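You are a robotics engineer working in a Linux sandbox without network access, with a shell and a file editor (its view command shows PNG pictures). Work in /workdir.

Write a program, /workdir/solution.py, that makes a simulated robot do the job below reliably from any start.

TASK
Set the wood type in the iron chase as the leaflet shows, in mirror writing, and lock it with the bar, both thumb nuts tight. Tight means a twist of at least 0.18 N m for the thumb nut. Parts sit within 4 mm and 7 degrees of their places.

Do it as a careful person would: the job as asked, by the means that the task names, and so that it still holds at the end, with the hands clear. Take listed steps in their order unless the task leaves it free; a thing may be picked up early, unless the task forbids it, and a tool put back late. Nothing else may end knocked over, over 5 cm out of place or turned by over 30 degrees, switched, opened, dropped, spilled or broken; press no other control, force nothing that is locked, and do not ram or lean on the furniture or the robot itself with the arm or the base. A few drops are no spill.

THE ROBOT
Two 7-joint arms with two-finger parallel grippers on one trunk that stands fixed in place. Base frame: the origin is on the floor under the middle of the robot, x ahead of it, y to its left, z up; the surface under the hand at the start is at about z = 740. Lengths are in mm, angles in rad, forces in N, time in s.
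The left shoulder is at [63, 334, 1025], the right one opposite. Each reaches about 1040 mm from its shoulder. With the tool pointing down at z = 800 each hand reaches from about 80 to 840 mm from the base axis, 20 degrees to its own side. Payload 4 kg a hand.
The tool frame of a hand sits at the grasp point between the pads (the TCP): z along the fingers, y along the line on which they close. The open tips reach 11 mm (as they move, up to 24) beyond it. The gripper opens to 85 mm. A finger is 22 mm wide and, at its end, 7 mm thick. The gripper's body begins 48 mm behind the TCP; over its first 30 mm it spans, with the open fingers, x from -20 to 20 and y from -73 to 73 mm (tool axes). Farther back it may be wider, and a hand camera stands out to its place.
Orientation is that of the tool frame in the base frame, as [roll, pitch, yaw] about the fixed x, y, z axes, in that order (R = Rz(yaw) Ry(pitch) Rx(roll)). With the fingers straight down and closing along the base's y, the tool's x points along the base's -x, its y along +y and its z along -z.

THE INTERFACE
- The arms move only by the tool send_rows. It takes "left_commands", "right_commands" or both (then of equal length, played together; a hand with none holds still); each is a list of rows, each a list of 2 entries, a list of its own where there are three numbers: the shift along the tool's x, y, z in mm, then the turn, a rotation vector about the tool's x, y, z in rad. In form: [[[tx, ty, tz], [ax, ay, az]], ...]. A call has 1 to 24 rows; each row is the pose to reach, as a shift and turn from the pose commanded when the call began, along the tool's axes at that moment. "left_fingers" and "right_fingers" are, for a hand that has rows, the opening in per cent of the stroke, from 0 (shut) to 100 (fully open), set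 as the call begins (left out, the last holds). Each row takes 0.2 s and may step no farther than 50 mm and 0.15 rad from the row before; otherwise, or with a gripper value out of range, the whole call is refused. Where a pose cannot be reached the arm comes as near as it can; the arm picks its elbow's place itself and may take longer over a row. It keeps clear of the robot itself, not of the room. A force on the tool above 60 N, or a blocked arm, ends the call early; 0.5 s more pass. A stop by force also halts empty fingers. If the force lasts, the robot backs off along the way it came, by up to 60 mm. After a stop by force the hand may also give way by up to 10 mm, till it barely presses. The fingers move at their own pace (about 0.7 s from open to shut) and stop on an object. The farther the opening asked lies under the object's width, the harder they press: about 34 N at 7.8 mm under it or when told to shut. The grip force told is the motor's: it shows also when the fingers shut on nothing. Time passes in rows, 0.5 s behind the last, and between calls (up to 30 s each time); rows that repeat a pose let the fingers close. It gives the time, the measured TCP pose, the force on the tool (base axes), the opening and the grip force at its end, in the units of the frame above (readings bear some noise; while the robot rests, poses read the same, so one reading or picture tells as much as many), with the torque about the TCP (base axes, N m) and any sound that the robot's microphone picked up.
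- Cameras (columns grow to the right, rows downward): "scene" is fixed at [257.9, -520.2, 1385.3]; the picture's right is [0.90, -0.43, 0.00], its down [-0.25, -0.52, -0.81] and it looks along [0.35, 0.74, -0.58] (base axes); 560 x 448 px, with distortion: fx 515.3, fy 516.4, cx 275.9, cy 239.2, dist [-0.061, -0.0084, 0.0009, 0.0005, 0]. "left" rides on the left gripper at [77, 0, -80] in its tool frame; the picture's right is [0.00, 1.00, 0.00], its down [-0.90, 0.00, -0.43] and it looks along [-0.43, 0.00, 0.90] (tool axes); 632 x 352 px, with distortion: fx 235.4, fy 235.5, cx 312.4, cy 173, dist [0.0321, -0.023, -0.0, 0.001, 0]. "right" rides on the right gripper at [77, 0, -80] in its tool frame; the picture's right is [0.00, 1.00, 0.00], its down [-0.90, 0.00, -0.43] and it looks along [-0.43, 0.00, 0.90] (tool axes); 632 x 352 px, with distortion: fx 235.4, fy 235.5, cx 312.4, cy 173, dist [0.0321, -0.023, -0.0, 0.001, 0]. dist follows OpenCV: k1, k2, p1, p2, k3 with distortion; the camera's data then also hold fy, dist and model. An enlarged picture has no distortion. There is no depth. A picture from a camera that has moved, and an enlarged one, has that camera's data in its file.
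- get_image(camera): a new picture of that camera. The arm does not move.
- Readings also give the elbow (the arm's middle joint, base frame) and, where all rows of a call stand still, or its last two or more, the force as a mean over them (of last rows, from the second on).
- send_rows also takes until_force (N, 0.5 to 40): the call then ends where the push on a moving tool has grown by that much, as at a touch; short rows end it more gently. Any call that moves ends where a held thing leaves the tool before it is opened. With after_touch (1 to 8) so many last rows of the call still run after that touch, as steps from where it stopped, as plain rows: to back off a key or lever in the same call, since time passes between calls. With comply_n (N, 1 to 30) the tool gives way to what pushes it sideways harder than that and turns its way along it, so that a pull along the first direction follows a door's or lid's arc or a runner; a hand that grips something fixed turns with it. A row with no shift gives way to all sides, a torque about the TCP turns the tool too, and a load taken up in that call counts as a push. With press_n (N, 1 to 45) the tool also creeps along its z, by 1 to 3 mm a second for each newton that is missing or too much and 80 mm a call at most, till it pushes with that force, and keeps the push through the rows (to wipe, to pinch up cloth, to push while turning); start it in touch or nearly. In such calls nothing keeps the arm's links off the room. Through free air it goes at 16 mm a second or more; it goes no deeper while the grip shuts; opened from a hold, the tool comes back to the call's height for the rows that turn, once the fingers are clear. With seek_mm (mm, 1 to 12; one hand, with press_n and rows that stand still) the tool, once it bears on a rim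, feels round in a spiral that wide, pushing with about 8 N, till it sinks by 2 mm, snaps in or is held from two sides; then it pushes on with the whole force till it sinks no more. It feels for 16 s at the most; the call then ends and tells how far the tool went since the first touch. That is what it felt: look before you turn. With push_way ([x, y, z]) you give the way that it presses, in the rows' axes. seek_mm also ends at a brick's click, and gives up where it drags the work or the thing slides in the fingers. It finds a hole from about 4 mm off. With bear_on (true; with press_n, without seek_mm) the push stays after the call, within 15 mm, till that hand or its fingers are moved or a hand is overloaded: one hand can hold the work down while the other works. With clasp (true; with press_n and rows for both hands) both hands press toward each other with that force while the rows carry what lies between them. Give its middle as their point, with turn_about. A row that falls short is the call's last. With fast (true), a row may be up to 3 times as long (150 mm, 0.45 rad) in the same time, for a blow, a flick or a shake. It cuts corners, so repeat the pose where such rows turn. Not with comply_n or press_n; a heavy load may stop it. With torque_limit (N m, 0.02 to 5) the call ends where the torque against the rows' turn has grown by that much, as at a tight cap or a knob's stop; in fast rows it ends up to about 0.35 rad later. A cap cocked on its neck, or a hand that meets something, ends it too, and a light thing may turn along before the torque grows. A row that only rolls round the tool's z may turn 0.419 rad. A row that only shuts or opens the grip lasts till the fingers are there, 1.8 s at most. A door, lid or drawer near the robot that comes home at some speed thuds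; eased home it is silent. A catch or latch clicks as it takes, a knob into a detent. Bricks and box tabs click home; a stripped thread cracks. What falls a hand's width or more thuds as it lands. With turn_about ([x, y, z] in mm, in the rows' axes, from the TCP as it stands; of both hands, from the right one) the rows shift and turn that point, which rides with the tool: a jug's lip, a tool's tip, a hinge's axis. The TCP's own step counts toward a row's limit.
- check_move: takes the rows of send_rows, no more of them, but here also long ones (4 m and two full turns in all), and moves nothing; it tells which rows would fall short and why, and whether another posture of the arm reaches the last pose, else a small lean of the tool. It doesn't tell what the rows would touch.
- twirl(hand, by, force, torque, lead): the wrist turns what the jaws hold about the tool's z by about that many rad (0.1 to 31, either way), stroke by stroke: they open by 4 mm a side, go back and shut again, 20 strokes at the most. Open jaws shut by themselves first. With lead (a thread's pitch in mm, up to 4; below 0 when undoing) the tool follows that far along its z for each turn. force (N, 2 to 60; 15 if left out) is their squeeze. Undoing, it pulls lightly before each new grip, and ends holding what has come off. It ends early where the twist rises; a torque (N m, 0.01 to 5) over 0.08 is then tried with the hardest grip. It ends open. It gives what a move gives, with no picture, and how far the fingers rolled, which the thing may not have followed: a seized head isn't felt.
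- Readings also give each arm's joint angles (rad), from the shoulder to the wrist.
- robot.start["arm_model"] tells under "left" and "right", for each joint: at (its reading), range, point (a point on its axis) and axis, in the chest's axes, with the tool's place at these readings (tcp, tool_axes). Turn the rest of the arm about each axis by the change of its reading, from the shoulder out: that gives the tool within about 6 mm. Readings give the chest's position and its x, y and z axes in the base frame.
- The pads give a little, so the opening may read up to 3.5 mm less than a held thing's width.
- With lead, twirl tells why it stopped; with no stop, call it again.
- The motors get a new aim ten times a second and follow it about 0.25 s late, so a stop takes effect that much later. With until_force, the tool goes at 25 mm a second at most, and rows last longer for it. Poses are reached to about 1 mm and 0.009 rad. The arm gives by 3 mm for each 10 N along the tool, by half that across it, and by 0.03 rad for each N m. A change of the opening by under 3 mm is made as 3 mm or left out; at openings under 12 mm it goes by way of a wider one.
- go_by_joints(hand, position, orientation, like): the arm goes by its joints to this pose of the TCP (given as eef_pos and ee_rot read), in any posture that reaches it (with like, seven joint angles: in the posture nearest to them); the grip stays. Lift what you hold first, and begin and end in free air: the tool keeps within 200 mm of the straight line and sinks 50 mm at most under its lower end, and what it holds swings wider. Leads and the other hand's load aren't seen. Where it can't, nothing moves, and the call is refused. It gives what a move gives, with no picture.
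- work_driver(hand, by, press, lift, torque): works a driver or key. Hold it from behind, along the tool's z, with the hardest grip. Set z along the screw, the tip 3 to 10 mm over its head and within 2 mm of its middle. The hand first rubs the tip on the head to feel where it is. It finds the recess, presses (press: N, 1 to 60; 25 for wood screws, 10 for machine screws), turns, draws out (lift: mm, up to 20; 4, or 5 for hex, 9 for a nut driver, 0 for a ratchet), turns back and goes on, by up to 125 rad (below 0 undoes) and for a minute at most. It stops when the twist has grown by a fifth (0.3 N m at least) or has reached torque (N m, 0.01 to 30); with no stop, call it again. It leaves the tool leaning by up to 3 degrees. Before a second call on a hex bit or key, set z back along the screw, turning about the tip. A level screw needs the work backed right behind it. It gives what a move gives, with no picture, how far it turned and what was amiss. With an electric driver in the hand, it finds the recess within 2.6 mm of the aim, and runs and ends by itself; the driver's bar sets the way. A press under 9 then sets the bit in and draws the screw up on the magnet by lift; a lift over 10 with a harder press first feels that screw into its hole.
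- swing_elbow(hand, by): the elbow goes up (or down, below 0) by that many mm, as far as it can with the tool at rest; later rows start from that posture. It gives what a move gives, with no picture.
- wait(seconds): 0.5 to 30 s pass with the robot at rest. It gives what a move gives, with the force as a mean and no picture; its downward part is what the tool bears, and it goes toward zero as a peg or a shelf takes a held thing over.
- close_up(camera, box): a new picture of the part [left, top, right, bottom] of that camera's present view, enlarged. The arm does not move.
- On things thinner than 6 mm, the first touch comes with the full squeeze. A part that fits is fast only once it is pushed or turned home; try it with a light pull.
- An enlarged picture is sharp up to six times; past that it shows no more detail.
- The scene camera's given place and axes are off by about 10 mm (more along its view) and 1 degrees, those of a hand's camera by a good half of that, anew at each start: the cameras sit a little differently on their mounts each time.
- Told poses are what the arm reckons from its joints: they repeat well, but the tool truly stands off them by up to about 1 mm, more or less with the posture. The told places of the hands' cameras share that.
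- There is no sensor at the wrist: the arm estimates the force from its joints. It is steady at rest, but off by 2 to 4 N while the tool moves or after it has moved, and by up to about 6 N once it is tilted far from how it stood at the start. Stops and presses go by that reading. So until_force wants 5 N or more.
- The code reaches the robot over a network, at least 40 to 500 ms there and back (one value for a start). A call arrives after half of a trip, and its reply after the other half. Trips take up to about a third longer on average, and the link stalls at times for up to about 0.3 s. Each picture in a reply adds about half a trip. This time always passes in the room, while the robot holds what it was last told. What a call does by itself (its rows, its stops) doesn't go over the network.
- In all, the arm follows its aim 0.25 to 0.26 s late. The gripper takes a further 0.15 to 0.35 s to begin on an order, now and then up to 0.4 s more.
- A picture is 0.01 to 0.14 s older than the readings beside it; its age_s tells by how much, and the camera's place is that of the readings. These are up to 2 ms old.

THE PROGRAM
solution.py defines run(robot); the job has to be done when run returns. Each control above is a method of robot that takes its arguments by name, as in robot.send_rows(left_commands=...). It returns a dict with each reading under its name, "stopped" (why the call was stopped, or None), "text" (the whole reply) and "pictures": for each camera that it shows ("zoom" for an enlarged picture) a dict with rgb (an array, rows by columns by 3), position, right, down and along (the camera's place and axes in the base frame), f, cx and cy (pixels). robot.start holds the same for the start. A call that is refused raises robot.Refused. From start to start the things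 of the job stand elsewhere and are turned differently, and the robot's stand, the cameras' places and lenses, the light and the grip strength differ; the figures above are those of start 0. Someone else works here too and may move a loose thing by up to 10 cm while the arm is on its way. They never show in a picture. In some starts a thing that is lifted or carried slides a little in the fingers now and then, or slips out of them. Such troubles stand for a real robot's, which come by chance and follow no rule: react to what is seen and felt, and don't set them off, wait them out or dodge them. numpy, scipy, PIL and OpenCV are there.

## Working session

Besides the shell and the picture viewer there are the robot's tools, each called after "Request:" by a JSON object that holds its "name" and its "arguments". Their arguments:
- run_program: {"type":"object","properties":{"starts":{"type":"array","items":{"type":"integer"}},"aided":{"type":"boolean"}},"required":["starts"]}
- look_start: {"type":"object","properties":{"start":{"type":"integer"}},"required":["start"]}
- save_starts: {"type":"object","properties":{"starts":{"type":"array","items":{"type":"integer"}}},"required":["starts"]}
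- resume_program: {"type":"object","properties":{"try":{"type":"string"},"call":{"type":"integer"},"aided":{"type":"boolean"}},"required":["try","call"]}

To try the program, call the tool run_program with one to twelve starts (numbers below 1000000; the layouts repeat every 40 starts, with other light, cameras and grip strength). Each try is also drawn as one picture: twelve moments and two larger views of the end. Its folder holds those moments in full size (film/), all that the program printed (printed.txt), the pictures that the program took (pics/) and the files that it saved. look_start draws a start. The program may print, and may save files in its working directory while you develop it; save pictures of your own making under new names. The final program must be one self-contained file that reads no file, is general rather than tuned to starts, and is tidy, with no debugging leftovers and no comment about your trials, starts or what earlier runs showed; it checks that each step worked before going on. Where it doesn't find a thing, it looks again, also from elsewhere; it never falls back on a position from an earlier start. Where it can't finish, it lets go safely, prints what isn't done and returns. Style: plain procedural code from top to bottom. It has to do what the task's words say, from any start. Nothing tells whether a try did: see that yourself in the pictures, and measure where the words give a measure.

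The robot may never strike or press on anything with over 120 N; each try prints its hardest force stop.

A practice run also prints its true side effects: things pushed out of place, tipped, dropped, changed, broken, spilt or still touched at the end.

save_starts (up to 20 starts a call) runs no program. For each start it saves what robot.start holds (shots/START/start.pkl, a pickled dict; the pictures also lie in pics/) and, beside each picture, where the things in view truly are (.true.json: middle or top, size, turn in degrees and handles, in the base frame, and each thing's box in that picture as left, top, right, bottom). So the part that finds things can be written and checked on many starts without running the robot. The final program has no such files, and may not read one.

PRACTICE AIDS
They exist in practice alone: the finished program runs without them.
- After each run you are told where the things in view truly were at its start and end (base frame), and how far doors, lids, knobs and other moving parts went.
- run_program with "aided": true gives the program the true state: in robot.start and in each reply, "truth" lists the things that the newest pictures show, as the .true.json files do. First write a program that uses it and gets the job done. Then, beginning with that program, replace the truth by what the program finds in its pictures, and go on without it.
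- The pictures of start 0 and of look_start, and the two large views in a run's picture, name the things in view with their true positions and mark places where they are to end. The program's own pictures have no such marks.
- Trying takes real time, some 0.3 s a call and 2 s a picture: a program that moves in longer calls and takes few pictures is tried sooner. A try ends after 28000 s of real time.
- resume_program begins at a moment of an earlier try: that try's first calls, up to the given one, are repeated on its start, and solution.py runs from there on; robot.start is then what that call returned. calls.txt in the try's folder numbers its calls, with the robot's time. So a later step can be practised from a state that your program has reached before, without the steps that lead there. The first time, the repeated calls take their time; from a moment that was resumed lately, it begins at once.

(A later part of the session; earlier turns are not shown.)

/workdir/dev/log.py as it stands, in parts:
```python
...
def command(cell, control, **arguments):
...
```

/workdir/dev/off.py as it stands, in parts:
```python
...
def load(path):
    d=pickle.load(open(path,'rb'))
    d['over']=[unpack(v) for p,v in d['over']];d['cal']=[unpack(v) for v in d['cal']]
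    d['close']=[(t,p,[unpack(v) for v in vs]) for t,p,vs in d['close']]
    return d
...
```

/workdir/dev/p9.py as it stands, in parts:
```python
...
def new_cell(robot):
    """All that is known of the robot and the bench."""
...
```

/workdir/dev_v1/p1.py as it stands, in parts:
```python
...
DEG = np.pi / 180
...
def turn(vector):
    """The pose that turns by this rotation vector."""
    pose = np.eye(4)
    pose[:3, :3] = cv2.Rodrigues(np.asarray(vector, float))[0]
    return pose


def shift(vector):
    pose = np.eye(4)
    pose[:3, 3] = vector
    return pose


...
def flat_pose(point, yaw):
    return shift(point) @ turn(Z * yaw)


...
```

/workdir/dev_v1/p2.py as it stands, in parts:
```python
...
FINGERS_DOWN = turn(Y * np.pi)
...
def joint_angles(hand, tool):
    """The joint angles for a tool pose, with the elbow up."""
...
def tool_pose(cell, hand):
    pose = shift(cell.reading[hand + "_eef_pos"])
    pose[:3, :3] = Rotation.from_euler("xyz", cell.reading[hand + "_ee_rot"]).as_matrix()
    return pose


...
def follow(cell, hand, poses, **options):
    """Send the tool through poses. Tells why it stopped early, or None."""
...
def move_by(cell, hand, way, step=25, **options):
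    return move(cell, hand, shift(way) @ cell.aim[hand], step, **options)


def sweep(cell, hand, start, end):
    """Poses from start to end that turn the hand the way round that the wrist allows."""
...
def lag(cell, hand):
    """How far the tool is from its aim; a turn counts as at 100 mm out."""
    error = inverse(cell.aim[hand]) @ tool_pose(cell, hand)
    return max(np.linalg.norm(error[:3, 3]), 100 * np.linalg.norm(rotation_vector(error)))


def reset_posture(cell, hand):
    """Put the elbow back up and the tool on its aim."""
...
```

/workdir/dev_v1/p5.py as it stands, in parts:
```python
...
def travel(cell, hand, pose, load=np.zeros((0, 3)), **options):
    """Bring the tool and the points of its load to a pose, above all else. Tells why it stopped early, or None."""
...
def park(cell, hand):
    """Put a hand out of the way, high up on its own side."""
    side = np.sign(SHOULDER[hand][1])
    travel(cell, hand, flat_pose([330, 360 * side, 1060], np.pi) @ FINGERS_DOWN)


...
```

```bash
cd /workdir && cat dev/p6.py dev/p7.py dev/log.py dev/x_el.py dev/build.sh
```

```text
# ---------------------------------------------------------------- the bench, the chase and the cameras

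MAP_MIDDLE, MAP_HALF, MAP_SCALE = np.array([600.0, 120, 0]), (360, 440), 2
MAP_CORNER = MAP_MIDDLE[:2] - MAP_HALF
NEAREST = 300.0                  # no hand works nearer to the trunk
LOOKOUTS = [np.array([x, y, TABLE]) for x, row in ((390, (350, 120, -110)), (590, (-110, 120, 350)),
                                                   (770, (350, 120, -110))) for y in row]
LOOKOUT_SHIFTS = [[0, 0, 0], [-40, 50, 20], [30, -50, 40]]


def overview(cell, offset):
    return [view for point in LOOKOUTS for view in look(cell, "left", point + offset, Z * 410, 1.6)]


def blend(layers):
    """The mean of those layers that have a value."""
    seen = np.isfinite(layers).sum(axis=0)
    return np.where(seen, np.nansum(layers, axis=0) / np.maximum(seen, 1), np.nan).astype(np.float32)


def map_layers(views, height):
    return [flatten(view, shift(MAP_MIDDLE + Z * height), MAP_HALF, MAP_SCALE) for view in views]


def map_point(pixel, height):
    return np.r_[MAP_CORNER + np.array(pixel) * MAP_SCALE, height]


def spot_board(views):
    """The pose of the middle of the blue board's top, or None."""
    image = np.nan_to_num(blend(map_layers(views, TABLE + BOARD[2])))
    blue = (blueness(image) > 0.1) & (image[..., 2] > 1.15 * image[..., 1])
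    _, labels, stats, _ = cv2.connectedComponentsWithStats(
        cv2.morphologyEx(blue.astype(np.uint8), cv2.MORPH_OPEN, np.ones((5, 5))))
    areas = stats[1:, cv2.CC_STAT_AREA] * MAP_SCALE ** 2
    if areas.max(initial=0) < 0.5 * BOARD[0] * BOARD[1]:
        return None
    middle, _, angle = cv2.minAreaRect(cv2.findNonZero(np.uint8(labels == areas.argmax() + 1)))
    return flat_pose(map_point(middle, TABLE + BOARD[2]), ((angle + 45) % 90 - 45) * DEG)


def spot_leaflet(views, board):
    """The pose of the left end of the leaflet's foot: where behind the board the wood turns white."""
    tint = blueness(blend(map_layers(views, TABLE)))
    along = np.arange(-400.0, 400, 4)
    span = np.ones(int(LEAFLET_SIZE[1] / 4))
    best = (-np.inf, None)
    for gap, yaw in product(np.arange(14, 110, 1.5), np.arange(-8, 8.1, 1) * DEG):
        foot = board @ flat_pose([BOARD[0] / 2 + gap, 0, -BOARD[2]], yaw)
        points = apply(foot, [Y * along[:, None] + X * side for side in (-3, 3)])
        before, behind = sample(tint, (points[..., :2] - MAP_CORNER) / MAP_SCALE)
        steps = np.convolve(np.nan_to_num(behind - before), span)[:len(along)]
        if steps.max() > best[0]:
            best = (steps.max(), foot @ shift(Y * along[steps.argmax()]))
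    return best[1]


def spot_chase(views, barred):
    """The chase's rough pose, or None: a dark square with two lighter slots, and perhaps the bar across them."""
    height = TABLE + BOARD[2] + CHASE[2]
    image = blend(map_layers(views, height)).max(axis=2)
    image = np.log(np.nan_to_num(image, nan=np.nanmedian(image)) + 25)
    grid = np.dstack(np.meshgrid(*[np.arange(-52, 53) * MAP_SCALE] * 2))
    best = (0.45, None)
    for yaw in np.arange(0, 360 if barred else 180, 3) * DEG:
        x, y = (grid @ turn(Z * yaw)[:2, :2]).transpose(2, 0, 1)
        slots = (abs(x) < SLOT_LENGTH / 2) & (abs(abs(y) - SLOT_Y) < SLOT_WIDTH / 2)
        light = (np.maximum(abs(x), abs(y)) > CHASE[0] / 2) | barred & (abs(x - STUDS[0, 0]) < PLATE[1] / 2)
        pattern = cv2.GaussianBlur(np.float32(np.maximum(0.7 * slots, light)), (0, 0), 1.5)
        _, score, _, corner = cv2.minMaxLoc(cv2.matchTemplate(image, pattern, cv2.TM_CCOEFF_NORMED))
        if score > best[0]:
            best = (score, flat_pose(map_point(np.array(corner) + 52, height), yaw))
    LOG("spot_chase", best[0], best[1] is not None and best[1][:3, 3])
    return best[1]


def with_lettering_below(views, chase):
    """Of the chase's two ways round, the one that has its name below the lower line."""
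    def lettering(pose):
        patches = [flatten(view, pose @ shift([20, -66, 0]), (38, 5), 1).min(axis=2) for view in views]
        return np.median([np.std(np.log(patch + 25)) for patch in patches if np.isfinite(patch).all()] or [0])

    return max((chase, chase @ turn(Z * np.pi)), key=lettering)


def is_set(cell, name):
    return any(part.name == name and part.in_place for part in cell.parts)


def furnish(cell, board, leaflet, chase):
    """List what stands fast, as boxes to keep clear of. Parts that are set go with the chase."""
    depth, _, slant = LEAFLET_SIZE
    for part in cell.parts:
        if part.in_place:
            part.pose = chase @ inverse(cell.chase) @ part.pose
    cell.board, cell.leaflet, cell.chase = board, leaflet, chase
    cell.fixtures = [(shift([600, 0, TABLE - 100]), (2000, 2000, 200)),
                     (board @ shift(-Z * BOARD[2] / 2), BOARD),
                     (board @ shift([0, -BOARD[1] / 2 - 305, 0]), (BOARD[0], 600, 2 * NEIGHBOUR_HEIGHT)),
                     (board @ shift(Y * (WALL_GAP + 100)), (2000, 200, 2000)),
                     (leaflet @ turn(Y * LEAFLET_LEAN) @ shift([depth / 2, -500, slant / 2]), (depth, 1010, slant))]
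    cell.fixtures += solids("chase", chase)


def fit_mount(cell, hand, views, chase, reaches):
    """Fit the camera's place on the hand and the chase's pose to views from several sides."""
    def mount(values):
        return cell.mount[hand] @ nudge(values[:6])

    def place(values, view):
        return inverse(view.tool @ mount(values)) @ chase @ nudge(values[6:])

    edges = "outside" if any(part.in_place for part in cell.parts) else "chase"
    values, match = fit_edges(edges, views, place, [8, 8, 8, 0.6, 0.6, 0.6, 20, 20, 0, 0, 0, 3], reaches)
    cell.mount[hand] = mount(values)
    for view in views:
        view.camera = view.tool @ cell.mount[hand]
    return chase @ nudge(values[6:]), match


def calibrate(cell, hand):
    """Look at the chase from all round and learn where the hand's camera sits. Gives the chase's pose, or None."""
    chase, views, match = cell.chase, [], 0
    outward = heading(chase[:3, 3] - SHOULDER[hand])
    for offset in [Z * 260] + [direction(outward + angle * DEG) * 110 + Z * 220 for angle in (-65, -135, 180, 135, 65)]:
        views += look(cell, hand, chase[:3, 3], offset, 1.4)
        chase, match = fit_mount(cell, hand, views, chase, [16, 10, 6, 3, 1.5, 1])
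    LOG("calibrated", hand, chase[:3, 3], heading(chase[:3, 0]) / DEG, len(views), match=match)
    return with_lettering_below(views, chase) if match > 0.4 and len(views) > 3 else None


def learn_bench(cell):
    """Find the board, the leaflet and the chase, and calibrate the left camera. Gives the overview."""
    for offset in LOOKOUT_SHIFTS:
        views = overview(cell, offset)
        board, chase = (spot_board(views), spot_chase(views, is_set(cell, "bar"))) if views else (None, None)
        if board is None or chase is None:
            continue
        furnish(cell, board, spot_leaflet(views, board) @ shift(-X * 15), chase)
        chase = calibrate(cell, "left")
        for view in views:
            view.camera = view.tool @ cell.mount["left"]
        board = spot_board(views)
        if board is not None and chase is not None:
            furnish(cell, board, spot_leaflet(views, board), chase)
            return [without(view, finger_shapes(view.tool, STROKE)) for view in views]
    raise Unfinished("the chase on its board was not found")


# ---------------------------------------------------------------- recognising the parts

def tilted(angles):
    """Turns that tip the z axis by each of these angles, in directions all round."""
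    return [turn(direction(way) * angle * DEG) for angle in angles
            for way in np.linspace(0, 2 * np.pi, int(max(1, 20 * np.sin(angle * DEG))), endpoint=False)]


def yawed(attitudes, span, step):
    return [turn(Z * yaw * DEG) @ attitude for attitude in attitudes for yaw in np.arange(0, span, step)]


QUARTER = np.pi / 2
FACE_UP = [np.eye(4), turn(X * QUARTER), turn(-X * QUARTER), turn(Y * QUARTER), turn(-Y * QUARTER), turn(X * np.pi)]
CUBE_TURNS = [turn(Z * QUARTER * k) for k in range(4)]
ATTITUDES = {"block": [tilt @ flat for tilt in tilted([0, 18, 33])
                       for flat in yawed(FACE_UP[:1], 180, 10) + yawed(FACE_UP[1:2], 90, 10)],
             "nut": tilted([0, 15, 32, 50, 68, 90, 110, 160, 180])}


def glyph_pattern(name):
    """A block's face as it is drawn by flatten, two pixels to the mm; the raised part is dark."""
    canvas = np.full((52 * 4, 44 * 4), 255, np.uint8)
    cv2.fillPoly(canvas, [np.int32((np.array(outline) + (11, 13)) * 8) for outline in GLYPHS[name]], 0)
    return cv2.GaussianBlur(cv2.resize(canvas, (44, 52), interpolation=cv2.INTER_AREA).astype(np.float32), (0, 0), 0.8)


PATTERNS = {name: glyph_pattern(name)[2:-2, 2:-2] for name in GLYPHS}


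def resting(name, attitude, point, height):
    """The pose of a part that stands on a surface of this height."""
    return shift([point[0], point[1], height - apply(attitude, corners(SOLIDS[name]))[:, 2].min()]) @ attitude


def floor_heights(cell, point, reach):
    """The heights of the surfaces within reach of a point."""
    heights = set()
    for x, y in product(np.linspace(-reach, reach, 5), repeat=2):
        board, chase = [abs(apply(inverse(pose), point + [x, y, 0])) for pose in (cell.board, cell.chase)]
        in_slot = chase[0] < SLOT_LENGTH / 2 and abs(chase[1] - SLOT_Y) < SLOT_WIDTH / 2
        heights.add(cell.chase[2, 3] - SLOT_DEPTH * in_slot if max(chase[:2]) < CHASE[0] / 2
                    else TABLE + BOARD[2] * all(board[:2] < BOARD[:2] / 2))
    return sorted(heights)


def edge_maps(view, point, half):
    """How strongly the view shows an edge near each mm round a point, for eight ways across the edge."""
    flat = np.log(flatten(view, shift(point), (half, half), 1) + 25)
    slope_x, slope_y = [np.nan_to_num(cv2.Sobel(flat, -1, i, 1 - i) / 4) for i in (1, 0)]
    strengths = np.array([np.linalg.norm(slope_x * np.cos(a) + slope_y * np.sin(a), axis=2)
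                          for a in np.arange(8) * np.pi / 8], np.float32)
    strengths = np.clip(strengths - np.roll(strengths, 4, axis=0), 0, None)
    return np.array([cv2.GaussianBlur(layer / (layer + 0.15), (0, 0), 0.8) for layer in strengths])


def search(name, views, point, poses, window):
    """Slide each pose over the edges in the views. Gives the best few at their best places."""
    half = window + int(np.linalg.norm(corners(SOLIDS[name]), axis=1).max() * 1.3) + 15
    windows = [sliding_window_view(edge_maps(view, point, half), (2 * window + 1,) * 2, axis=(1, 2)) for view in views]
    results = []
    for pose in poses:
        total, count = 0, 0
        for view, cut in zip(views, windows):
            edges, eye = visible_edges(name, view, inverse(view.camera) @ pose)[0], view.camera[:3, 3]
            rays = apply(pose, [edges[:, :3], edges[:, :3] + edges[:, 3:6]]) - eye
            start, end = (eye - point + rays * (point[2] - eye[2]) / rays[..., 2:])[..., :2]
            ways = np.round(heading((end - start).T) / np.pi * 8 + 4).astype(int) % 8
            x, y = np.clip(np.round(start).astype(int) + half - window, 0, 2 * (half - window)).T
            total, count = total + cut[ways, y, x].sum(axis=0), count + len(x)
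        _, score, _, place = cv2.minMaxLoc(total / count)
        results.append((score, shift(np.r_[np.array(place) - window, 0]) @ pose))
    return [pose for _, pose in sorted(results, key=lambda result: -result[0])[:5]]


def best_fit(name, views, poses):
    fits = [fit_pose(name, views, pose, [6, 6, 3, 8, 8, 8], [3, 2.2, 1.5, 1.2]) for pose in poses]
    return Record(name=name, **dict(zip(("pose", "match"), max(fits, key=lambda fit: fit[1]))))


def facing(view, pose):
    """How squarely the view looks at the top of a pose."""
    return unit(view.camera[:3, 3] - pose[:3, 3]) @ pose[:3, 2]


def read_face(views, pose):
    """The glyph that the top of a block in this pose is most like: (likeness, name, its offset on the face)."""
    view = max(views, key=lambda view: facing(view, pose))
    face = flatten(view, pose @ shift(Z * (BLOCK_HEIGHT / 2 + RELIEF * 0.7)), (12.25, 14.25), 0.5)
    if facing(view, pose) < 0.45 or not np.isfinite(face).all():
        return 0.0, "block", np.zeros(3)
    shade = np.log(face[..., :2] + 15).sum(axis=2)
    red, green = face[24:34, 20:30, :2].mean(axis=(0, 1))
    readings = []
    for name in set(GLYPHS) - {"green leaf" if red > 1.2 * green else "red leaf"}:
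        _, likeness, _, corner = cv2.minMaxLoc(cv2.matchTemplate(shade, PATTERNS[name], cv2.TM_CCOEFF_NORMED))
        readings.append((likeness * min(1, shade.std() / 0.2), name, np.r_[np.array(corner) / 2 - 2.5, 0]))
    return max(readings, key=lambda reading: reading[0])


def read_block(views, block):
    """Look for a glyph on every face of a block. Gives the named block, or None."""
    poses = [block.pose @ face @ quarter for face in FACE_UP for quarter in CUBE_TURNS]
    readings = sorted(((read_face(views, pose), pose) for pose in poses), key=lambda reading: -reading[0][0])
    named = [best_fit(name, views, [pose @ shift(offset)]) for (likeness, name, offset), pose in readings[:3]
             if likeness > 0.5]
    for part in named:
        likeness, name, _ = read_face(views, part.pose)
        part.likeness = likeness * (name == part.name)
    return max((part for part in named if part.likeness > 0.7), key=lambda part: part.likeness, default=None)


def oddness(cell, views):
    """A map of how much each spot differs from the bare table, board or chase."""
    grid = np.dstack(np.meshgrid(*[np.arange(-half, half + 1, MAP_SCALE) for half in MAP_HALF], [0])) + MAP_MIDDLE
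    board, chase = [abs(apply(inverse(pose), grid))[..., :2] for pose in (cell.board, cell.chase)]
    on_table = (gaps(grid[:, :, None] + Z * (TABLE + 4), cell.fixtures[1:]) > 5.5) & (grid[..., 0] > NEAREST)
    on_table &= apply(inverse(cell.board), grid)[..., 1] > -BOARD[1] / 2 - np.where(board[..., 0] < BOARD[0] / 2, 0, 110)
    on_board = (board < BOARD[:2] / 2 - 5).all(axis=2) & (chase.max(axis=2) > CHASE[0] / 2 + 9)
    on_chase = chase.max(axis=2) < CHASE[0] / 2 - 9
    depth, width, slant = LEAFLET_SIZE
    leaflet = apply(cell.leaflet @ turn(Y * LEAFLET_LEAN), list(product([0], (-width, 8), (0, slant))))
    layers = []
    for view in views:
        image, = map_layers([without(view, [leaflet])], TABLE + 10)
        seen, tint = np.isfinite(image).all(axis=2), blueness(image)
        layer = np.full(seen.shape, np.nan)
        if (seen & on_table).any():
            nearest = distance_transform_edt(~(seen & on_table), return_indices=True)[1]
            wood = np.uint8(np.log1p(image[tuple(nearest)] / 25) * 100)
            contrast = np.linalg.norm(np.float32(wood) - cv2.medianBlur(wood, 33), axis=2) / 100
            layer[seen & on_table] = contrast[seen & on_table] - 0.05
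        for surface in (seen & on_board, seen & on_chase):
            if surface.any():
                layer[surface] = 1.3 * (np.median(tint[surface]) - tint[surface]) - 0.05
        layers.append(np.clip(layer, 0, 0.35))
    return blend(layers)


def smoothed(odd, kernel):
    """Weighted means over a map with holes."""
    weight = cv2.filter2D(np.float32(np.isfinite(odd)), -1, kernel, borderType=cv2.BORDER_CONSTANT)
    return cv2.filter2D(np.nan_to_num(odd), -1, kernel, borderType=cv2.BORDER_CONSTANT) / np.maximum(weight, 0.7 * kernel.sum())


def erase(odd, points, margin):
    outline = cv2.convexHull(np.int32(np.round((points[:, :2] - MAP_CORNER) / MAP_SCALE)))
    cv2.fillConvexPoly(odd, outline, 0)
    cv2.polylines(odd, [outline], True, 0, int(2 * margin / MAP_SCALE))


def oddest(odd, length, yaws):
    """The place and way where a stripe of this length lies on the oddest ground: (how odd, pose)."""
    reach = int(length / 2 / MAP_SCALE) + 9
    grid = np.dstack(np.meshgrid(*[np.arange(-reach, reach + 1) * MAP_SCALE] * 2))
    options = []
    for yaw in yaws:
        x, y = abs(grid @ turn(Z * yaw)[:2, :2]).transpose(2, 0, 1)
        kernel = np.exp(-(np.maximum(x - length / 2, 0) ** 2 + y ** 2) / (2 * 7.5 ** 2))
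        _, score, _, pixel = cv2.minMaxLoc(smoothed(odd, np.float32(kernel)))
        options.append((score, flat_pose(map_point(pixel, TABLE + 15), yaw)))
    return max(options, key=lambda option: option[0])


def identify(cell, views, point):
    """The block or nut that close views show near a point, or None."""
    bare = [without(view, shapes(cell.parts)) for view in views]
    heights = floor_heights(cell, point, 30)
    block, nut = [best_fit(name, views, search(name, bare, point, [resting(name, attitude, point, height)
                  for attitude in ATTITUDES[name] for height in heights], 22)) for name in ("block", "nut")]
    named = read_block(views, block)
    part = named if named and named.match > nut.match else max(block, nut, key=lambda fit: fit.match)
    return part if part.match > 0.43 else None


def name_block(cell, views, block):
    """Look at the sides of a block that shows no glyph. If none is seen, its z is set to the likeliest face."""
    sides = [block.pose @ face for face in FACE_UP if abs((block.pose @ face)[2, 2]) < 0.7]
    for side in sides:
        views = views + look(cell, "left", side[:3, 3], unit(side[:3, 2] * [1, 1, 0]) * 160 + Z * 160, 3.6)
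        named = read_block(views, block)
        if named:
            return named
    hidden = min(sides, key=lambda side: max(facing(view, side) for view in views))
    if max(facing(view, hidden) for view in views) > 0.5:
        hidden = min((block.pose @ face for face in FACE_UP), key=lambda face: face[2, 2])
    long_axis = block.pose[:3, 1]
    block.pose = max((hidden @ quarter for quarter in CUBE_TURNS), key=lambda pose: pose[:3, 1] @ long_axis)
    return block


def close_views(cell, point, zoom, distance=200):
    toward = heading(SHOULDER["left"] - point)
    ways = [direction(toward - 70 * DEG) * 0.6 + Z * 0.88, Z, direction(toward + 70 * DEG) * 0.6 + Z * 0.88]
    return [view for way in ways for view in look(cell, "left", point, way * distance, zoom)]


def note(cell, part):
    """Add a part to those known, in place of an older sighting. Tells whether it is news."""
    if any(np.linalg.norm(known.pose[:3, 3] - part.pose[:3, 3]) < 9 and known.name == part.name for known in cell.parts):
        return False
    if part.name not in ("nut", "block"):
        cell.parts = [known for known in cell.parts if known.name != part.name]
    part.in_place = False
    cell.parts.append(part)
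    return True


def on_stud(cell, pose):
    return is_set(cell, "bar") and np.linalg.norm((apply(cell.chase, STUDS) - pose[:3, 3])[:, :2], axis=1).min() < 7


def inspect(cell, point):
    """Look closely for a loose block or nut near a point and note it."""
    point = np.r_[point[:2], floor_heights(cell, point, 15)[-1] + 10]
    views = close_views(cell, point, 3)
    part = identify(cell, views, point) if len(views) > 1 else None
    if part is None or on_stud(cell, part.pose):
        return False
    return note(cell, name_block(cell, views, part) if part.name == "block" else part)


def inspect_bar(cell, pose):
    """Look closely for the bar near a pose and note it."""
    point, along = np.r_[pose[:2, 3], TABLE + 18], heading(pose[:3, 0])
    views = close_views(cell, point, 1.8, 250)
    attitudes = [turn(Z * (along + yaw * DEG)) @ turn(Y * pitch * DEG) @ turn(X * roll * DEG) for yaw, pitch, roll
                 in product(range(-9, 10, 3), range(-12, 13, 4), (0, 25, -25, 65, -65, 90, -90, 115, -115, 180))]
    poses = [resting("bar", attitude, point, height) for height in floor_heights(cell, point, 80) for attitude in attitudes]
    bar = best_fit("bar", views, search("bar", views, point, poses, 25)) if len(views) > 1 else None
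    LOG("inspect_bar", bar and bar.match)
    return bar is not None and bar.match > 0.33 and note(cell, bar)


def count(cell, names):
    return sum(part.name in names for part in cell.parts)


def survey(cell, views):
    """Inspect what stands out in the overview and is not yet known, until all parts are."""
    odd = oddness(cell, views)
    for _ in range(4):
        for shape in shapes(cell.parts):
            erase(odd, shape, 9)
        score, stripe = oddest(odd, 150, np.arange(0, 180, 3) * DEG)
        if count(cell, ["bar"]) or score < 0.12 or inspect_bar(cell, stripe):
            break
        erase(odd, corners([(stripe, PLATE)]), 5)
    odd = oddness(cell, views)
    for _ in range(30):
        for shape in shapes(cell.parts):
            erase(odd, shape, 9)
        score, spot = oddest(odd, 0, [0])
        if score < 0.11 or (count(cell, ["block", *GLYPHS]) >= len(GLYPHS) and count(cell, ["nut"]) >= len(STUDS)):
            return
        if not inspect(cell, spot[:3, 3]):
            erase(odd, corners([(spot, (12, 12, 12))]), 9)


import pickle, time as _time, os as _os
np.set_printoptions(precision=2, suppress=True, linewidth=200)
_N = [0]; _CELL = [None]; _LOGF = [None]; _CALLS = [0]
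_command = command
def command(cell, control, **arguments):
    _CELL[0] = cell
    try:
        r = _command(cell, control, **arguments)
    except cell.robot.Refused as e:
        _CALLS[0] += 1
        LOG('EVENT refused', control, str(e)[:150]); raise
    _CALLS[0] += 1
    extra = [l for l in r['text'].split('\n') if 'sound' in l or 'thud' in l or 'heard' in l]
    if r['stopped'] and not ('until_force' in arguments or 'torque_limit' in arguments or control == 'twirl') or extra or 'left the tool' in str(r['stopped']):
        LOG('EVENT', control, r['stopped'], extra)
    return r
_take_view = take_view
def take_view(cell, *a):
    _CALLS[0] += 1
    return _take_view(cell, *a)
def _pack(v):
    ok = np.isfinite(v.image).all(axis=2)
    return dict(vars(v), image=cv2.imencode('.png', np.dstack([np.clip(np.nan_to_num(v.image) + .5, 0, 255), ok * 255]).astype(np.uint8))[1])
def LOG(*a, match=None, view=None):
    if _LOGF[0] is None: _LOGF[0] = open('log.txt', 'w')
    tag = ''
    if view is not None:
        v, name, pose = view
        pickle.dump((_pack(v), name, pose), open('v%03d.pkl' % _N[0], 'wb'))
        tag = '#%d' % _N[0]; _N[0] += 1
    t = _CELL[0].reading['time'] if _CELL[0] else 0
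    print('%.0f' % t, *[('%.2f' % x if isinstance(x, float) else x) for x in a], '' if match is None else 'm%.2f' % match, tag, file=_LOGF[0], flush=True)
def _state(cell):
    return {k: v for k, v in vars(cell).items() if k not in ('robot', 'reading')}
_note = note
def note(cell, part):
    r = _note(cell, part)
    LOG('note', part and (part.name, part.pose[:3, 3].round(1), round(np.arccos(min(1, part.pose[2, 2])) / DEG), round(part.match, 2)), r)
    return r
_identify = identify
def identify(cell, views, point):
    r = _identify(cell, views, point)
    pickle.dump((_state(cell), [_pack(v) for v in views], point), open('id%04d.pkl' % _CALLS[0], 'wb'))
    if r is None or r.match < 0.55: LOG('identify', _CALLS[0], point, r and (r.name, r.match))
    return r
_survey = survey
def survey(cell, views):
    pickle.dump((_state(cell), [_pack(v) for v in views]), open('survey%04d.pkl' % _CALLS[0], 'wb'))
    LOG('surveying', _CALLS[0])
    return _survey(cell, views)
def _dumping(f):
    def g(cell, *a):
        pickle.dump(_state(cell), open('cell%04d.pkl' % _CALLS[0], 'wb'))
        LOG('==', f.__name__, a[0] if a and isinstance(a[0], str) else '', 'call', _CALLS[0])
        return f(cell, *a)
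    return g
set_part, tighten, learn_bench = _dumping(set_part), _dumping(tighten), _dumping(learn_bench)
def resumed(robot, path):
    cell = Record(robot=robot, reading=robot.start, **pickle.load(open(path, 'rb')))
    _CALLS[0] = int(path[-8:-4]); _CELL[0] = cell
    return cell

def run(robot):
    r = robot.start
    cell = Record(reading=r)
    hand = 'left'
    T = tool_pose(cell, hand)
    print('tcp', r['left_eef_pos'], 'z', T[:3, 2], 'x', T[:3, 0], 'j', r['left_joint angles'], 'model', joint_angles(hand, T), 'elbow', r['left_elbow'], 'wrist', wrist_offset(hand, T) + SHOULDER[hand])
cd /workdir; cat dev/p[0-9].py dev/log.py "$@" > solution.py; python3 -c "import solution"; rm -rf __pycache__
```

```bash
cd /workdir && ls runs | tail -20; for s in 8 9 14 6 15; do echo == $s; grep -n EVENT runs/023_start$s/log.txt | cut -c1-330 | head -12; done; ls runs/024*; cat runs/024*/printed.txt | head -50
```

```text
016_start4
016_start6
017_start2
018_start2
019_start2
020_start2
021_start2
022_start1
022_start10
022_start6
022_start8
023_start12
023_start14
023_start15
023_start4
023_start5
023_start6
023_start8
023_start9
024_start8
== 8
76:509 EVENT send_rows stopped in row 18 (left hand): the arm was blocked (upper arm on something outside); the commanded pose is now the measured one []  
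77:510 EVENT send_rows stopped in row 2 (left hand): the arm was blocked (upper arm on something outside); the commanded pose is now the measured one []  
80:512 EVENT send_rows stopped in row 7 (left hand): the arm was blocked (upper arm on something outside); the commanded pose is now the measured one []  
82:520 EVENT send_rows stopped in row 8 (left hand): the arm was blocked (upper arm on something outside); the commanded pose is now the measured one []  
84:528 EVENT send_rows stopped in row 8 (left hand): the arm was blocked (upper arm on something outside); the commanded pose is now the measured one []  
86:536 EVENT send_rows stopped in row 8 (left hand): the arm was blocked (upper arm on something outside); the commanded pose is now the measured one []  
88:544 EVENT send_rows stopped in row 8 (left hand): the arm was blocked (upper arm on something outside); the commanded pose is now the measured one []  
94:605 EVENT send_rows stopped in row 18 (left hand): the arm was blocked (upper arm on something outside); the commanded pose is now the measured one []  
95:606 EVENT send_rows stopped in row 2 (left hand): the arm was blocked (upper arm on something outside); the commanded pose is now the measured one []  
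98:608 EVENT send_rows stopped in row 5 (left hand): the arm was blocked (upper arm on something outside); the commanded pose is now the measured one []  
100:615 EVENT send_rows stopped in row 7 (left hand): the arm was blocked (upper arm on something outside); the commanded pose is now the measured one []  
102:622 EVENT send_rows stopped in row 7 (left hand): the arm was blocked (upper arm on something outside); the commanded pose is now the measured one []  
== 9
85:510 EVENT send_rows stopped in row 4 (left hand): the held thing left the tool; the commanded pose is now the measured one []  
114:728 EVENT send_rows stopped in row 3 (left hand): the arm was blocked (upper arm on something outside); the commanded pose is now the measured one []  
115:730 EVENT send_rows stopped in row 3 (left hand): the arm was blocked (upper arm on something outside); the commanded pose is now the measured one []  
125:824 EVENT send_rows stopped in row 4 (left hand): the arm was blocked (upper arm on something outside); the commanded pose is now the measured one []  
126:826 EVENT send_rows stopped in row 3 (left hand): the arm was blocked (upper arm on something outside); the commanded pose is now the measured one []  
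130:837 EVENT send_rows stopped in row 5 (left hand): the arm was blocked (upper arm on something outside); the commanded pose is now the measured one []  
132:845 EVENT send_rows stopped in row 7 (left hand): the arm was blocked (upper arm on something outside); the commanded pose is now the measured one []  
134:853 EVENT send_rows stopped in row 8 (left hand): the arm was blocked (upper arm on something outside); the commanded pose is now the measured one []  
136:860 EVENT send_rows stopped in row 6 (left hand): the arm was blocked (upper arm on something outside); the commanded pose is now the measured one []  
143:920 EVENT send_rows stopped in row 4 (left hand): the arm was blocked (upper arm on something outside); the commanded pose is now the measured one []  
144:921 EVENT send_rows stopped in row 1 (left hand): the arm was blocked (upper arm on something outside); the commanded pose is now the measured one []  
154:1018 EVENT send_rows stopped in row 4 (left hand): the arm was blocked (upper arm on something outside); the commanded pose is now the measured one []  
== 14
24:258 EVENT send_rows stopped in row 8 (left hand): the held thing left the tool; the commanded pose is now the measured one []  
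== 6
133:775 EVENT send_rows stopped in row 9 (left hand): the arm was blocked (forearm on something outside); the commanded pose is now the measured one []  
151:921 EVENT send_rows stopped in row 2 (left hand): the arm was blocked (upper arm on something outside); the commanded pose is now the measured one []  
== 15
87:495 EVENT send_rows stopped in row 11 (left hand): the arm was blocked (upper arm on something outside); the commanded pose is now the measured one []  
calls.txt
film
film.png
printed.txt
solution.py
tcp [599.0, 30.8, 860.3] z [ 0.02 -0.73 -0.69] x [-0.09 -0.69  0.72] j [-0.34, 1.093, -0.925, 1.487, -0.021, 0.628, 1.527] model [ 0.14  0.86  0.    1.51 -1.07  0.96  2.25] elbow [406.9, 460.8, 1222.8] wrist [ 593.89  255.26 1073.33]
```

```bash
cd /workdir && cat > dev/x_el.py <<'EOF'

def run(robot):
    cell = new_cell(robot)
    hand = 'left'
    def rep(tag):
        r = cell.reading
        T = tool_pose(cell, hand)
        print(tag, 't%.1f' % r['time'], 'j', np.array(r['left_joint angles']), 'model', joint_angles(hand, T), 'elbow', r['left_elbow'], 'lag %.1f' % lag(cell, hand), r['stopped'])
    park(cell, 'right')
    A = flat_pose([560, 60, 900], np.pi) @ FINGERS_DOWN
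    travel(cell, hand, A); rep('A')
    reset_posture(cell, hand); rep('reset')
    B = shift([599, 31, 900]) @ turn(-X * 35 * DEG) @ turn(Z * np.pi / 2) @ FINGERS_DOWN
    for p in sweep(cell, hand, A, B):
        follow(cell, hand, [p]); rep('row')
        if cell.reading['left_elbow'][1] > 420: break
    for _ in range(2):
        follow(cell, hand, [cell.aim[hand]] * 5); rep('still')
    command(cell, 'swing_elbow', hand=hand, by=200); rep('swing'); print(cell.reading['text'][:600])
    for _ in range(3):
        follow(cell, hand, [cell.aim[hand]] * 5); rep('still')
    for _ in range(4):
        move_by(cell, hand, -Z * 10, 2); rep('down')
    command(cell, 'swing_elbow', hand=hand, by=200); rep('swing')
    command(cell, 'swing_elbow', hand=hand, by=200); rep('swing')
    reset_posture(cell, hand); rep('reset')
    for _ in range(4):
        move_by(cell, hand, Z * 10, 10); rep('up')
    C = flat_pose([584, 322, 900], np.pi) @ FINGERS_DOWN
    for p in sweep(cell, hand, cell.aim[hand], C):
        follow(cell, hand, [p]); rep('row')
        if cell.reading['left_elbow'][1] > 420: break
EOF
sh dev/build.sh dev/x_el.py
```

```text
(no output)
```

Request:
{"name": "run_program", "arguments": {"starts": [8]}}

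```text
start 8: the program ran to its end; ended at 69 s after 54 calls; force stops 0; side effects: none; picture: runs/025_start8/film.png
truly, at the start (base frame, mm): iron chase middle [635.0, 60.0, 763.0], turned -90.0 degrees; letter t block middle [632.0, -70.0, 761.0], turned -75.0 degrees; letter h block middle [432.0, -82.0, 752.0], turned -148.0 degrees; letter a block middle [417.0, 288.0, 752.0], turned 154.0 degrees; letter n block middle [675.0, -134.0, 761.0], turned -107.0 degrees; letter k block middle [777.0, 344.0, 752.0], turned -76.0 degrees; red leaf block middle [743.0, 293.0, 757.0], turned -133.0 degrees; letter y block middle [447.0, 57.0, 751.0], turned 114.0 degrees; letter o block middle [731.0, -62.0, 761.0], turned 32.0 degrees; letter u block middle [793.0, 26.0, 752.0], turned 1.0 degrees; green leaf block middle [802.0, -37.0, 753.0], turned -109.0 degrees; locking bar middle [636.0, 288.0, 760.0], turned -38.0 degrees; thumb nut middle [766.0, 203.0, 757.0], turned 178.0 degrees; thumb nut middle [518.0, -105.0, 757.0], turned 176.0 degrees; yellow leaf blotter middle [527.0, -263.0, 763.0], turned -90.0 degrees; press lid middle [625.0, -263.0, 767.0], turned -90.0 degrees
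truly, at the end (base frame, mm): iron chase middle [635.0, 60.0, 763.0], turned -90.0 degrees; letter t block middle [632.0, -70.0, 761.0], turned -75.0 degrees; letter h block middle [432.0, -82.0, 752.0], turned -148.0 degrees; letter a block middle [417.0, 288.0, 752.0], turned 154.0 degrees; letter n block middle [675.0, -134.0, 761.0], turned -107.0 degrees; letter k block middle [777.0, 344.0, 752.0], turned -76.0 degrees; red leaf block middle [743.0, 293.0, 757.0], turned -133.0 degrees; letter y block middle [447.0, 57.0, 751.0], turned 114.0 degrees; letter o block middle [731.0, -62.0, 761.0], turned 32.0 degrees; letter u block middle [793.0, 26.0, 752.0], turned 1.0 degrees; green leaf block middle [802.0, -37.0, 753.0], turned -109.0 degrees; locking bar middle [636.0, 288.0, 760.0], turned -38.0 degrees; thumb nut middle [766.0, 203.0, 757.0], turned 178.0 degrees; thumb nut middle [518.0, -105.0, 757.0], turned 176.0 degrees; blue project board middle [625.0, 60.0, 744.0], turned -90.0 degrees; wing nut middle [530.0, -392.0, 758.0], turned 0.0 degrees
23  0.76  0.01  1.4  -0.75  0.98  1.78] model [ 0.22  0.76  0.    1.4  -0.74  0.97  1.78] elbow [344.9, 270.2, 1329.0] lag 0.4 None
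row t55.3 j [ 0.23  0.75  0.05  1.41 -0.73  1.    1.69] model [ 0.21  0.75  0.    1.4  -0.69  0.98  1.66] elbow [340.2, 269.2, 1333.1] lag 0.5 None
row t56.2 j [ 0.24  0.73  0.09  1.41 -0.71  1.02  1.58] model [ 0.19  0.74  0.    1.41 -0.64  0.99  1.54] elbow [336.0, 268.1, 1335.9] lag 0.6 None
row t57.1 j [ 0.25  0.73  0.13  1.41 -0.69  1.04  1.48] model [ 0.18  0.73  0.    1.41 -0.59  1.    1.42] elbow [332.2, 266.1, 1338.8] lag 0.5 None
row t58.0 j [ 0.26  0.71  0.17  1.42 -0.66  1.06  1.39] model [ 0.17  0.71  0.    1.41 -0.54  1.01  1.31] elbow [328.2, 264.0, 1342.0] lag 0.4 None
row t58.9 j [ 0.29  0.7   0.24  1.42 -0.66  1.08  1.31] model [ 0.15  0.7   0.    1.42 -0.49  1.01  1.19] elbow [323.9, 257.9, 1343.9] lag 1.0 None
row t59.8 j [ 0.29  0.7   0.27  1.43 -0.64  1.09  1.22] model [ 0.14  0.69  0.    1.43 -0.46  1.02  1.09] elbow [321.1, 257.8, 1347.1] lag 0.8 None
row t60.7 j [ 0.3   0.69  0.32  1.43 -0.61  1.11  1.12] model [ 0.13  0.68  0.    1.42 -0.4   1.03  0.96] elbow [320.0, 254.1, 1346.9] lag 0.4 None
row t61.7 j [ 0.32  0.69  0.35  1.43 -0.59  1.11  1.03] model [ 0.11  0.67  0.    1.42 -0.35  1.04  0.85] elbow [317.0, 252.1, 1349.1] lag 0.3 None
row t62.6 j [ 0.33  0.68  0.39  1.44 -0.57  1.12  0.94] model [ 0.1   0.67  0.    1.43 -0.31  1.04  0.74] elbow [314.9, 250.0, 1350.1] lag 0.3 None
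row t63.5 j [ 0.33  0.68  0.43  1.44 -0.56  1.13  0.86] model [ 0.09  0.66  0.    1.43 -0.27  1.05  0.64] elbow [313.8, 247.9, 1350.1] lag 0.8 None
row t64.5 j [ 0.36  0.69  0.5   1.45 -0.56  1.15  0.79] model [ 0.07  0.66  0.    1.43 -0.23  1.05  0.54] elbow [314.0, 240.9, 1348.1] lag 0.9 None
row t65.4 j [ 0.38  0.68  0.54  1.45 -0.54  1.14  0.7 ] model [ 0.06  0.65  0.    1.44 -0.18  1.05  0.42] elbow [312.0, 237.0, 1349.0] lag 0.6 None
row t66.3 j [ 0.38  0.69  0.58  1.45 -0.52  1.15  0.62] model [ 0.05  0.65  0.    1.44 -0.14  1.06  0.31] elbow [314.0, 235.0, 1346.9] lag 0.5 None
row t67.2 j [ 0.4   0.69  0.62  1.46 -0.5   1.15  0.53] model [ 0.04  0.64  0.    1.44 -0.09  1.06  0.2 ] elbow [312.9, 231.1, 1345.9] lag 0.5 None
row t68.1 j [ 0.4   0.7   0.66  1.46 -0.49  1.15  0.45] model [ 0.02  0.64  0.    1.44 -0.05  1.06  0.1 ] elbow [315.2, 229.8, 1344.0] lag 1.0 None
row t69.0 j [ 0.41  0.71  0.7   1.46 -0.48  1.15  0.36] model [ 0.02  0.64  0.    1.44  0.    1.06 -0.02] elbow [316.1, 225.9, 1341.9] lag 1.1 None
```

```bash
cd /workdir && cut -c1-170 runs/025_start8/printed.txt | head -40
```

```text
A t11.9 j [ 0.4   0.75 -0.18  1.24  0.13  1.16 -0.58] model [ 0.5   0.74  0.    1.25  0.    1.16 -0.49] elbow [324.9, 223.1, 1333.9] lag 1.2 None
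reset t13.3 j [ 0.49  0.73 -0.    1.26  0.    1.15 -0.49] model [ 0.5   0.73  0.    1.26  0.    1.15 -0.5 ] elbow [311.1, 201.9, 1338.1] lag 0.7 None
row t14.2 j [ 0.45  0.73 -0.04  1.27 -0.    1.13 -0.39] model [ 0.48  0.73  0.    1.27 -0.04  1.13 -0.37] elbow [314.0, 212.0, 1339.2] lag 0.5 None
row t15.2 j [ 0.41  0.72 -0.09  1.28 -0.01  1.1  -0.27] model [ 0.46  0.72  0.    1.29 -0.08  1.1  -0.23] elbow [316.9, 223.9, 1341.0] lag 0.7 None
row t16.1 j [ 0.37  0.72 -0.13  1.29 -0.02  1.07 -0.16] model [ 0.44  0.72  0.    1.3  -0.12  1.08 -0.1 ] elbow [321.0, 235.0, 1341.0] lag 0.6 None
row t17.0 j [ 0.33  0.73 -0.17  1.3  -0.02  1.06 -0.06] model [ 0.43  0.72  0.    1.3  -0.16  1.06  0.04] elbow [324.9, 243.9, 1340.1] lag 0.7 None
row t17.9 j [ 0.29  0.73 -0.22  1.31 -0.03  1.03  0.06] model [ 0.41  0.71  0.    1.32 -0.2   1.04  0.18] elbow [329.1, 256.0, 1339.8] lag 0.5 None
row t18.8 j [ 0.24  0.73 -0.27  1.32 -0.04  1.01  0.18] model [ 0.39  0.71  0.    1.33 -0.25  1.03  0.32] elbow [334.0, 268.9, 1338.1] lag 0.8 None
row t19.7 j [ 0.2   0.74 -0.31  1.32 -0.04  0.99  0.29] model [ 0.37  0.72  0.    1.33 -0.29  1.02  0.46] elbow [338.1, 279.0, 1335.8] lag 0.5 None
row t20.6 j [ 0.16  0.75 -0.36  1.34 -0.05  0.96  0.4 ] model [ 0.35  0.71  0.    1.35 -0.35  1.    0.61] elbow [342.0, 290.9, 1334.9] lag 1.2 None
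row t21.6 j [ 0.11  0.76 -0.41  1.34 -0.05  0.94  0.52] model [ 0.33  0.72  0.    1.36 -0.39  0.99  0.76] elbow [347.1, 303.9, 1332.0] lag 0.7 None
row t22.7 j [ 0.07  0.77 -0.46  1.35 -0.05  0.93  0.62] model [ 0.32  0.72  0.    1.36 -0.44  0.98  0.9 ] elbow [351.8, 315.1, 1328.2] lag 0.4 None
row t23.6 j [ 0.03  0.79 -0.51  1.35 -0.05  0.91  0.73] model [ 0.3   0.73  0.    1.37 -0.49  0.98  1.04] elbow [356.9, 327.9, 1323.1] lag 0.5 None
row t24.5 j [-0.02  0.81 -0.56  1.36 -0.05  0.89  0.85] model [ 0.28  0.73  0.    1.38 -0.54  0.97  1.19] elbow [361.0, 341.1, 1317.9] lag 1.0 None
row t25.4 j [-0.05  0.83 -0.61  1.36 -0.04  0.87  0.95] model [ 0.27  0.74  0.    1.38 -0.59  0.97  1.34] elbow [367.1, 353.2, 1311.9] lag 1.0 None
row t26.3 j [-0.09  0.85 -0.66  1.37 -0.04  0.85  1.06] model [ 0.25  0.75  0.    1.39 -0.64  0.97  1.49] elbow [372.0, 366.0, 1304.9] lag 0.3 None
row t27.2 j [-0.13  0.87 -0.71  1.38 -0.03  0.83  1.17] model [ 0.24  0.75  0.    1.4  -0.69  0.97  1.63] elbow [376.1, 379.0, 1297.9] lag 0.9 None
row t28.1 j [-0.17  0.9  -0.76  1.38 -0.01  0.81  1.28] model [ 0.22  0.76  0.    1.4  -0.74  0.97  1.78] elbow [381.0, 392.0, 1288.9] lag 0.6 None
still t29.8 j [-0.17  0.9  -0.76  1.38 -0.01  0.81  1.28] model [ 0.22  0.76  0.    1.4  -0.74  0.98  1.78] elbow [382.2, 392.0, 1289.0] lag 0.5 None
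still t31.5 j [-0.17  0.9  -0.76  1.38 -0.01  0.81  1.28] model [ 0.22  0.76  0.    1.4  -0.74  0.98  1.78] elbow [382.2, 392.0, 1289.0] lag 0.5 None
swing t33.6 j [ 0.09  0.78 -0.23  1.39 -0.56  0.9   1.66] model [ 0.22  0.76  0.    1.4  -0.74  0.97  1.78] elbow [354.0, 309.0, 1325.2] lag 0.2 None
time: 33.6
left_eef_pos: [599.0, 31.0, 900.1]
left_ee_rot: [-3.142, -0.611, -1.569]
left_wrist_force: [1.3, 0.0, -1.2]
left_moment: [0.14, 0.12, 0.06]
left_gripper_width: 85.2
left_finger_force: 0.2
left_joint angles: [0.091, 0.78, -0.232, 1.391, -0.557, 0.901, 1.658]
left_elbow: [354.0, 309.0, 1325.2]
left hand out of reach, approached as far as the arm can: row 1
right_eef_pos: [329.8, -360.3, 1060.0]
right_ee_rot: [3.14, -0.002, 0.001]
right_wrist_force: [1.2, 0.4, 0.6]
right_moment: [-0.15, 0.26, 0.07]
right_gripper_width: 85.2
right_finger_force: 0.0
right_joint angles: [-0.009, -0.084, 0
still t35.4 j [ 0.09  0.78 -0.23  1.39 -0.56  0.9   1.66] model [ 0.22  0.76  0.    1.4  -0.74  0.97  1.78] elbow [354.9, 309.1, 1325.1] lag 0.2 None
still t37.0 j [ 0.09  0.78 -0.23  1.39 -0.56  0.9   1.66] model [ 0.22  0.76  0.    1.4  -0.74  0.97  1.78] elbow [354.9, 309.1, 1325.1] lag 0.2 None
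```

```bash
cd /workdir && sed -n 126,156p runs/023_start6/log.txt | cut -c1-200; sed -n 455,459p runs/023_start6/calls.txt | cut -c1-300; python3 - <<'EOF'
import json,glob
import numpy as np
ys=[]
for s in range(30):
    for f in glob.glob(f'shots/{s}/*.true.json')+glob.glob(f'shots/{s}/pics/*.true.json'):
        d=json.load(open(f))
        things=d if isinstance(d,list) else d.get('things',d)
        for t in things:
            if 'board' in json.dumps(t): ys.append((s,t)); break
        else: continue
        break
for s,t in ys: print(s,{k:v for k,v in t.items() if k in('middle','turn','top','turn_degrees')}, end='; ')
EOF
```

```text
721 == set_part bar call 431  
721 plan bar bar [797.27 179.06 752.77] ('left', False, 21.5, 42.0, 10)  
728 pick bar left [ 0.11  0.46 -0.19] m0.46 #56
743 grip bar [ 3.74 -0.   -0.31] [ 0.04 10.15 -0.21] m0.35 #57
761 inspect_bar 0.43  
761 note ('bar', array([405.6, 265.4, 752.4]), 91, 0.43) True  
761 plan bar bar [405.57 265.44 752.43] ('left', True, 12.1, 42.0, 40)  
775 EVENT send_rows stopped in row 9 (left hand): the arm was blocked (forearm on something outside); the commanded pose is now the measured one []  
775 pick bar left [ 0.13 -0.64 -0.05] m0.27 #58
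803 surveying 477  
820 inspect_bar 0.33  
820 note ('bar', array([405.6, 265.3, 752.9]), 91, 0.33) True  
820 plan bar bar [405.62 265.28 752.93] ('left', True, 10.6, 42.0, 50)  
831 pick bar left [ 0.94  1.05 -0.17] m0.49 #59
850 grip bar [ 1.11 -0.13 -0.06] [-0.01  3.    0.08] m0.62 #60
850 chase [-0.48 -0.1   0.  ] 0.00 m0.64 #61
856 lower [0.07 0.01 3.63] [-4.2, 0.3, 5.7] None  
862 lower [ 0.17 -0.49  3.53] [-1.3, -0.2, 2.5] stopped in row 10 (left hand): the force on the tool changed by as much as was asked; the commanded pose now lies on the row's line, as far along as the
867 lower [-0.03  0.91  3.43] [-4.6, 0.5, 7.5] None  
873 lower [-0.53  0.51  3.33] [-6.7, -0.6, 8.4] None  
878 lower [0.67 0.11 3.23] [-2.1, -2.2, 7.4] None  
894 grip bar [-1.48  0.16  1.34] [-0.17 -0.94 -0.03] m0.68 #62
909 inspect_bar 0.45  
909 note ('bar', array([407. , 265.7, 752.5]), 91, 0.45) True  
909 plan bar bar [406.95 265.7  752.51] ('left', True, 12.2, 42.0, 40)  
921 EVENT send_rows stopped in row 2 (left hand): the arm was blocked (upper arm on something outside); the commanded pose is now the measured one []  
921 pick bar left [ 0.27 -0.46  0.04] m0.30 #63
950 surveying 551  
967 inspect_bar 0.45  
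967 note ('bar', array([406.9, 265.9, 752.5]), 90, 0.45) True  
967 plan bar bar [406.89 265.9  752.47] ('left', True, 11.4, 42.0, 40)  
455 770.1 s send_rows
456 771.7 s go_by_joints
457 774.9 s send_rows
458 775.1 s close_up
459 780.2 s send_rows
0 {}; 2 {}; 4 {}; 5 {}; 6 {}; 10 {}; 11 {}; 12 {}; 15 {}; 18 {}; 19 {}; 21 {}; 26 {}; 28 {}; 
```

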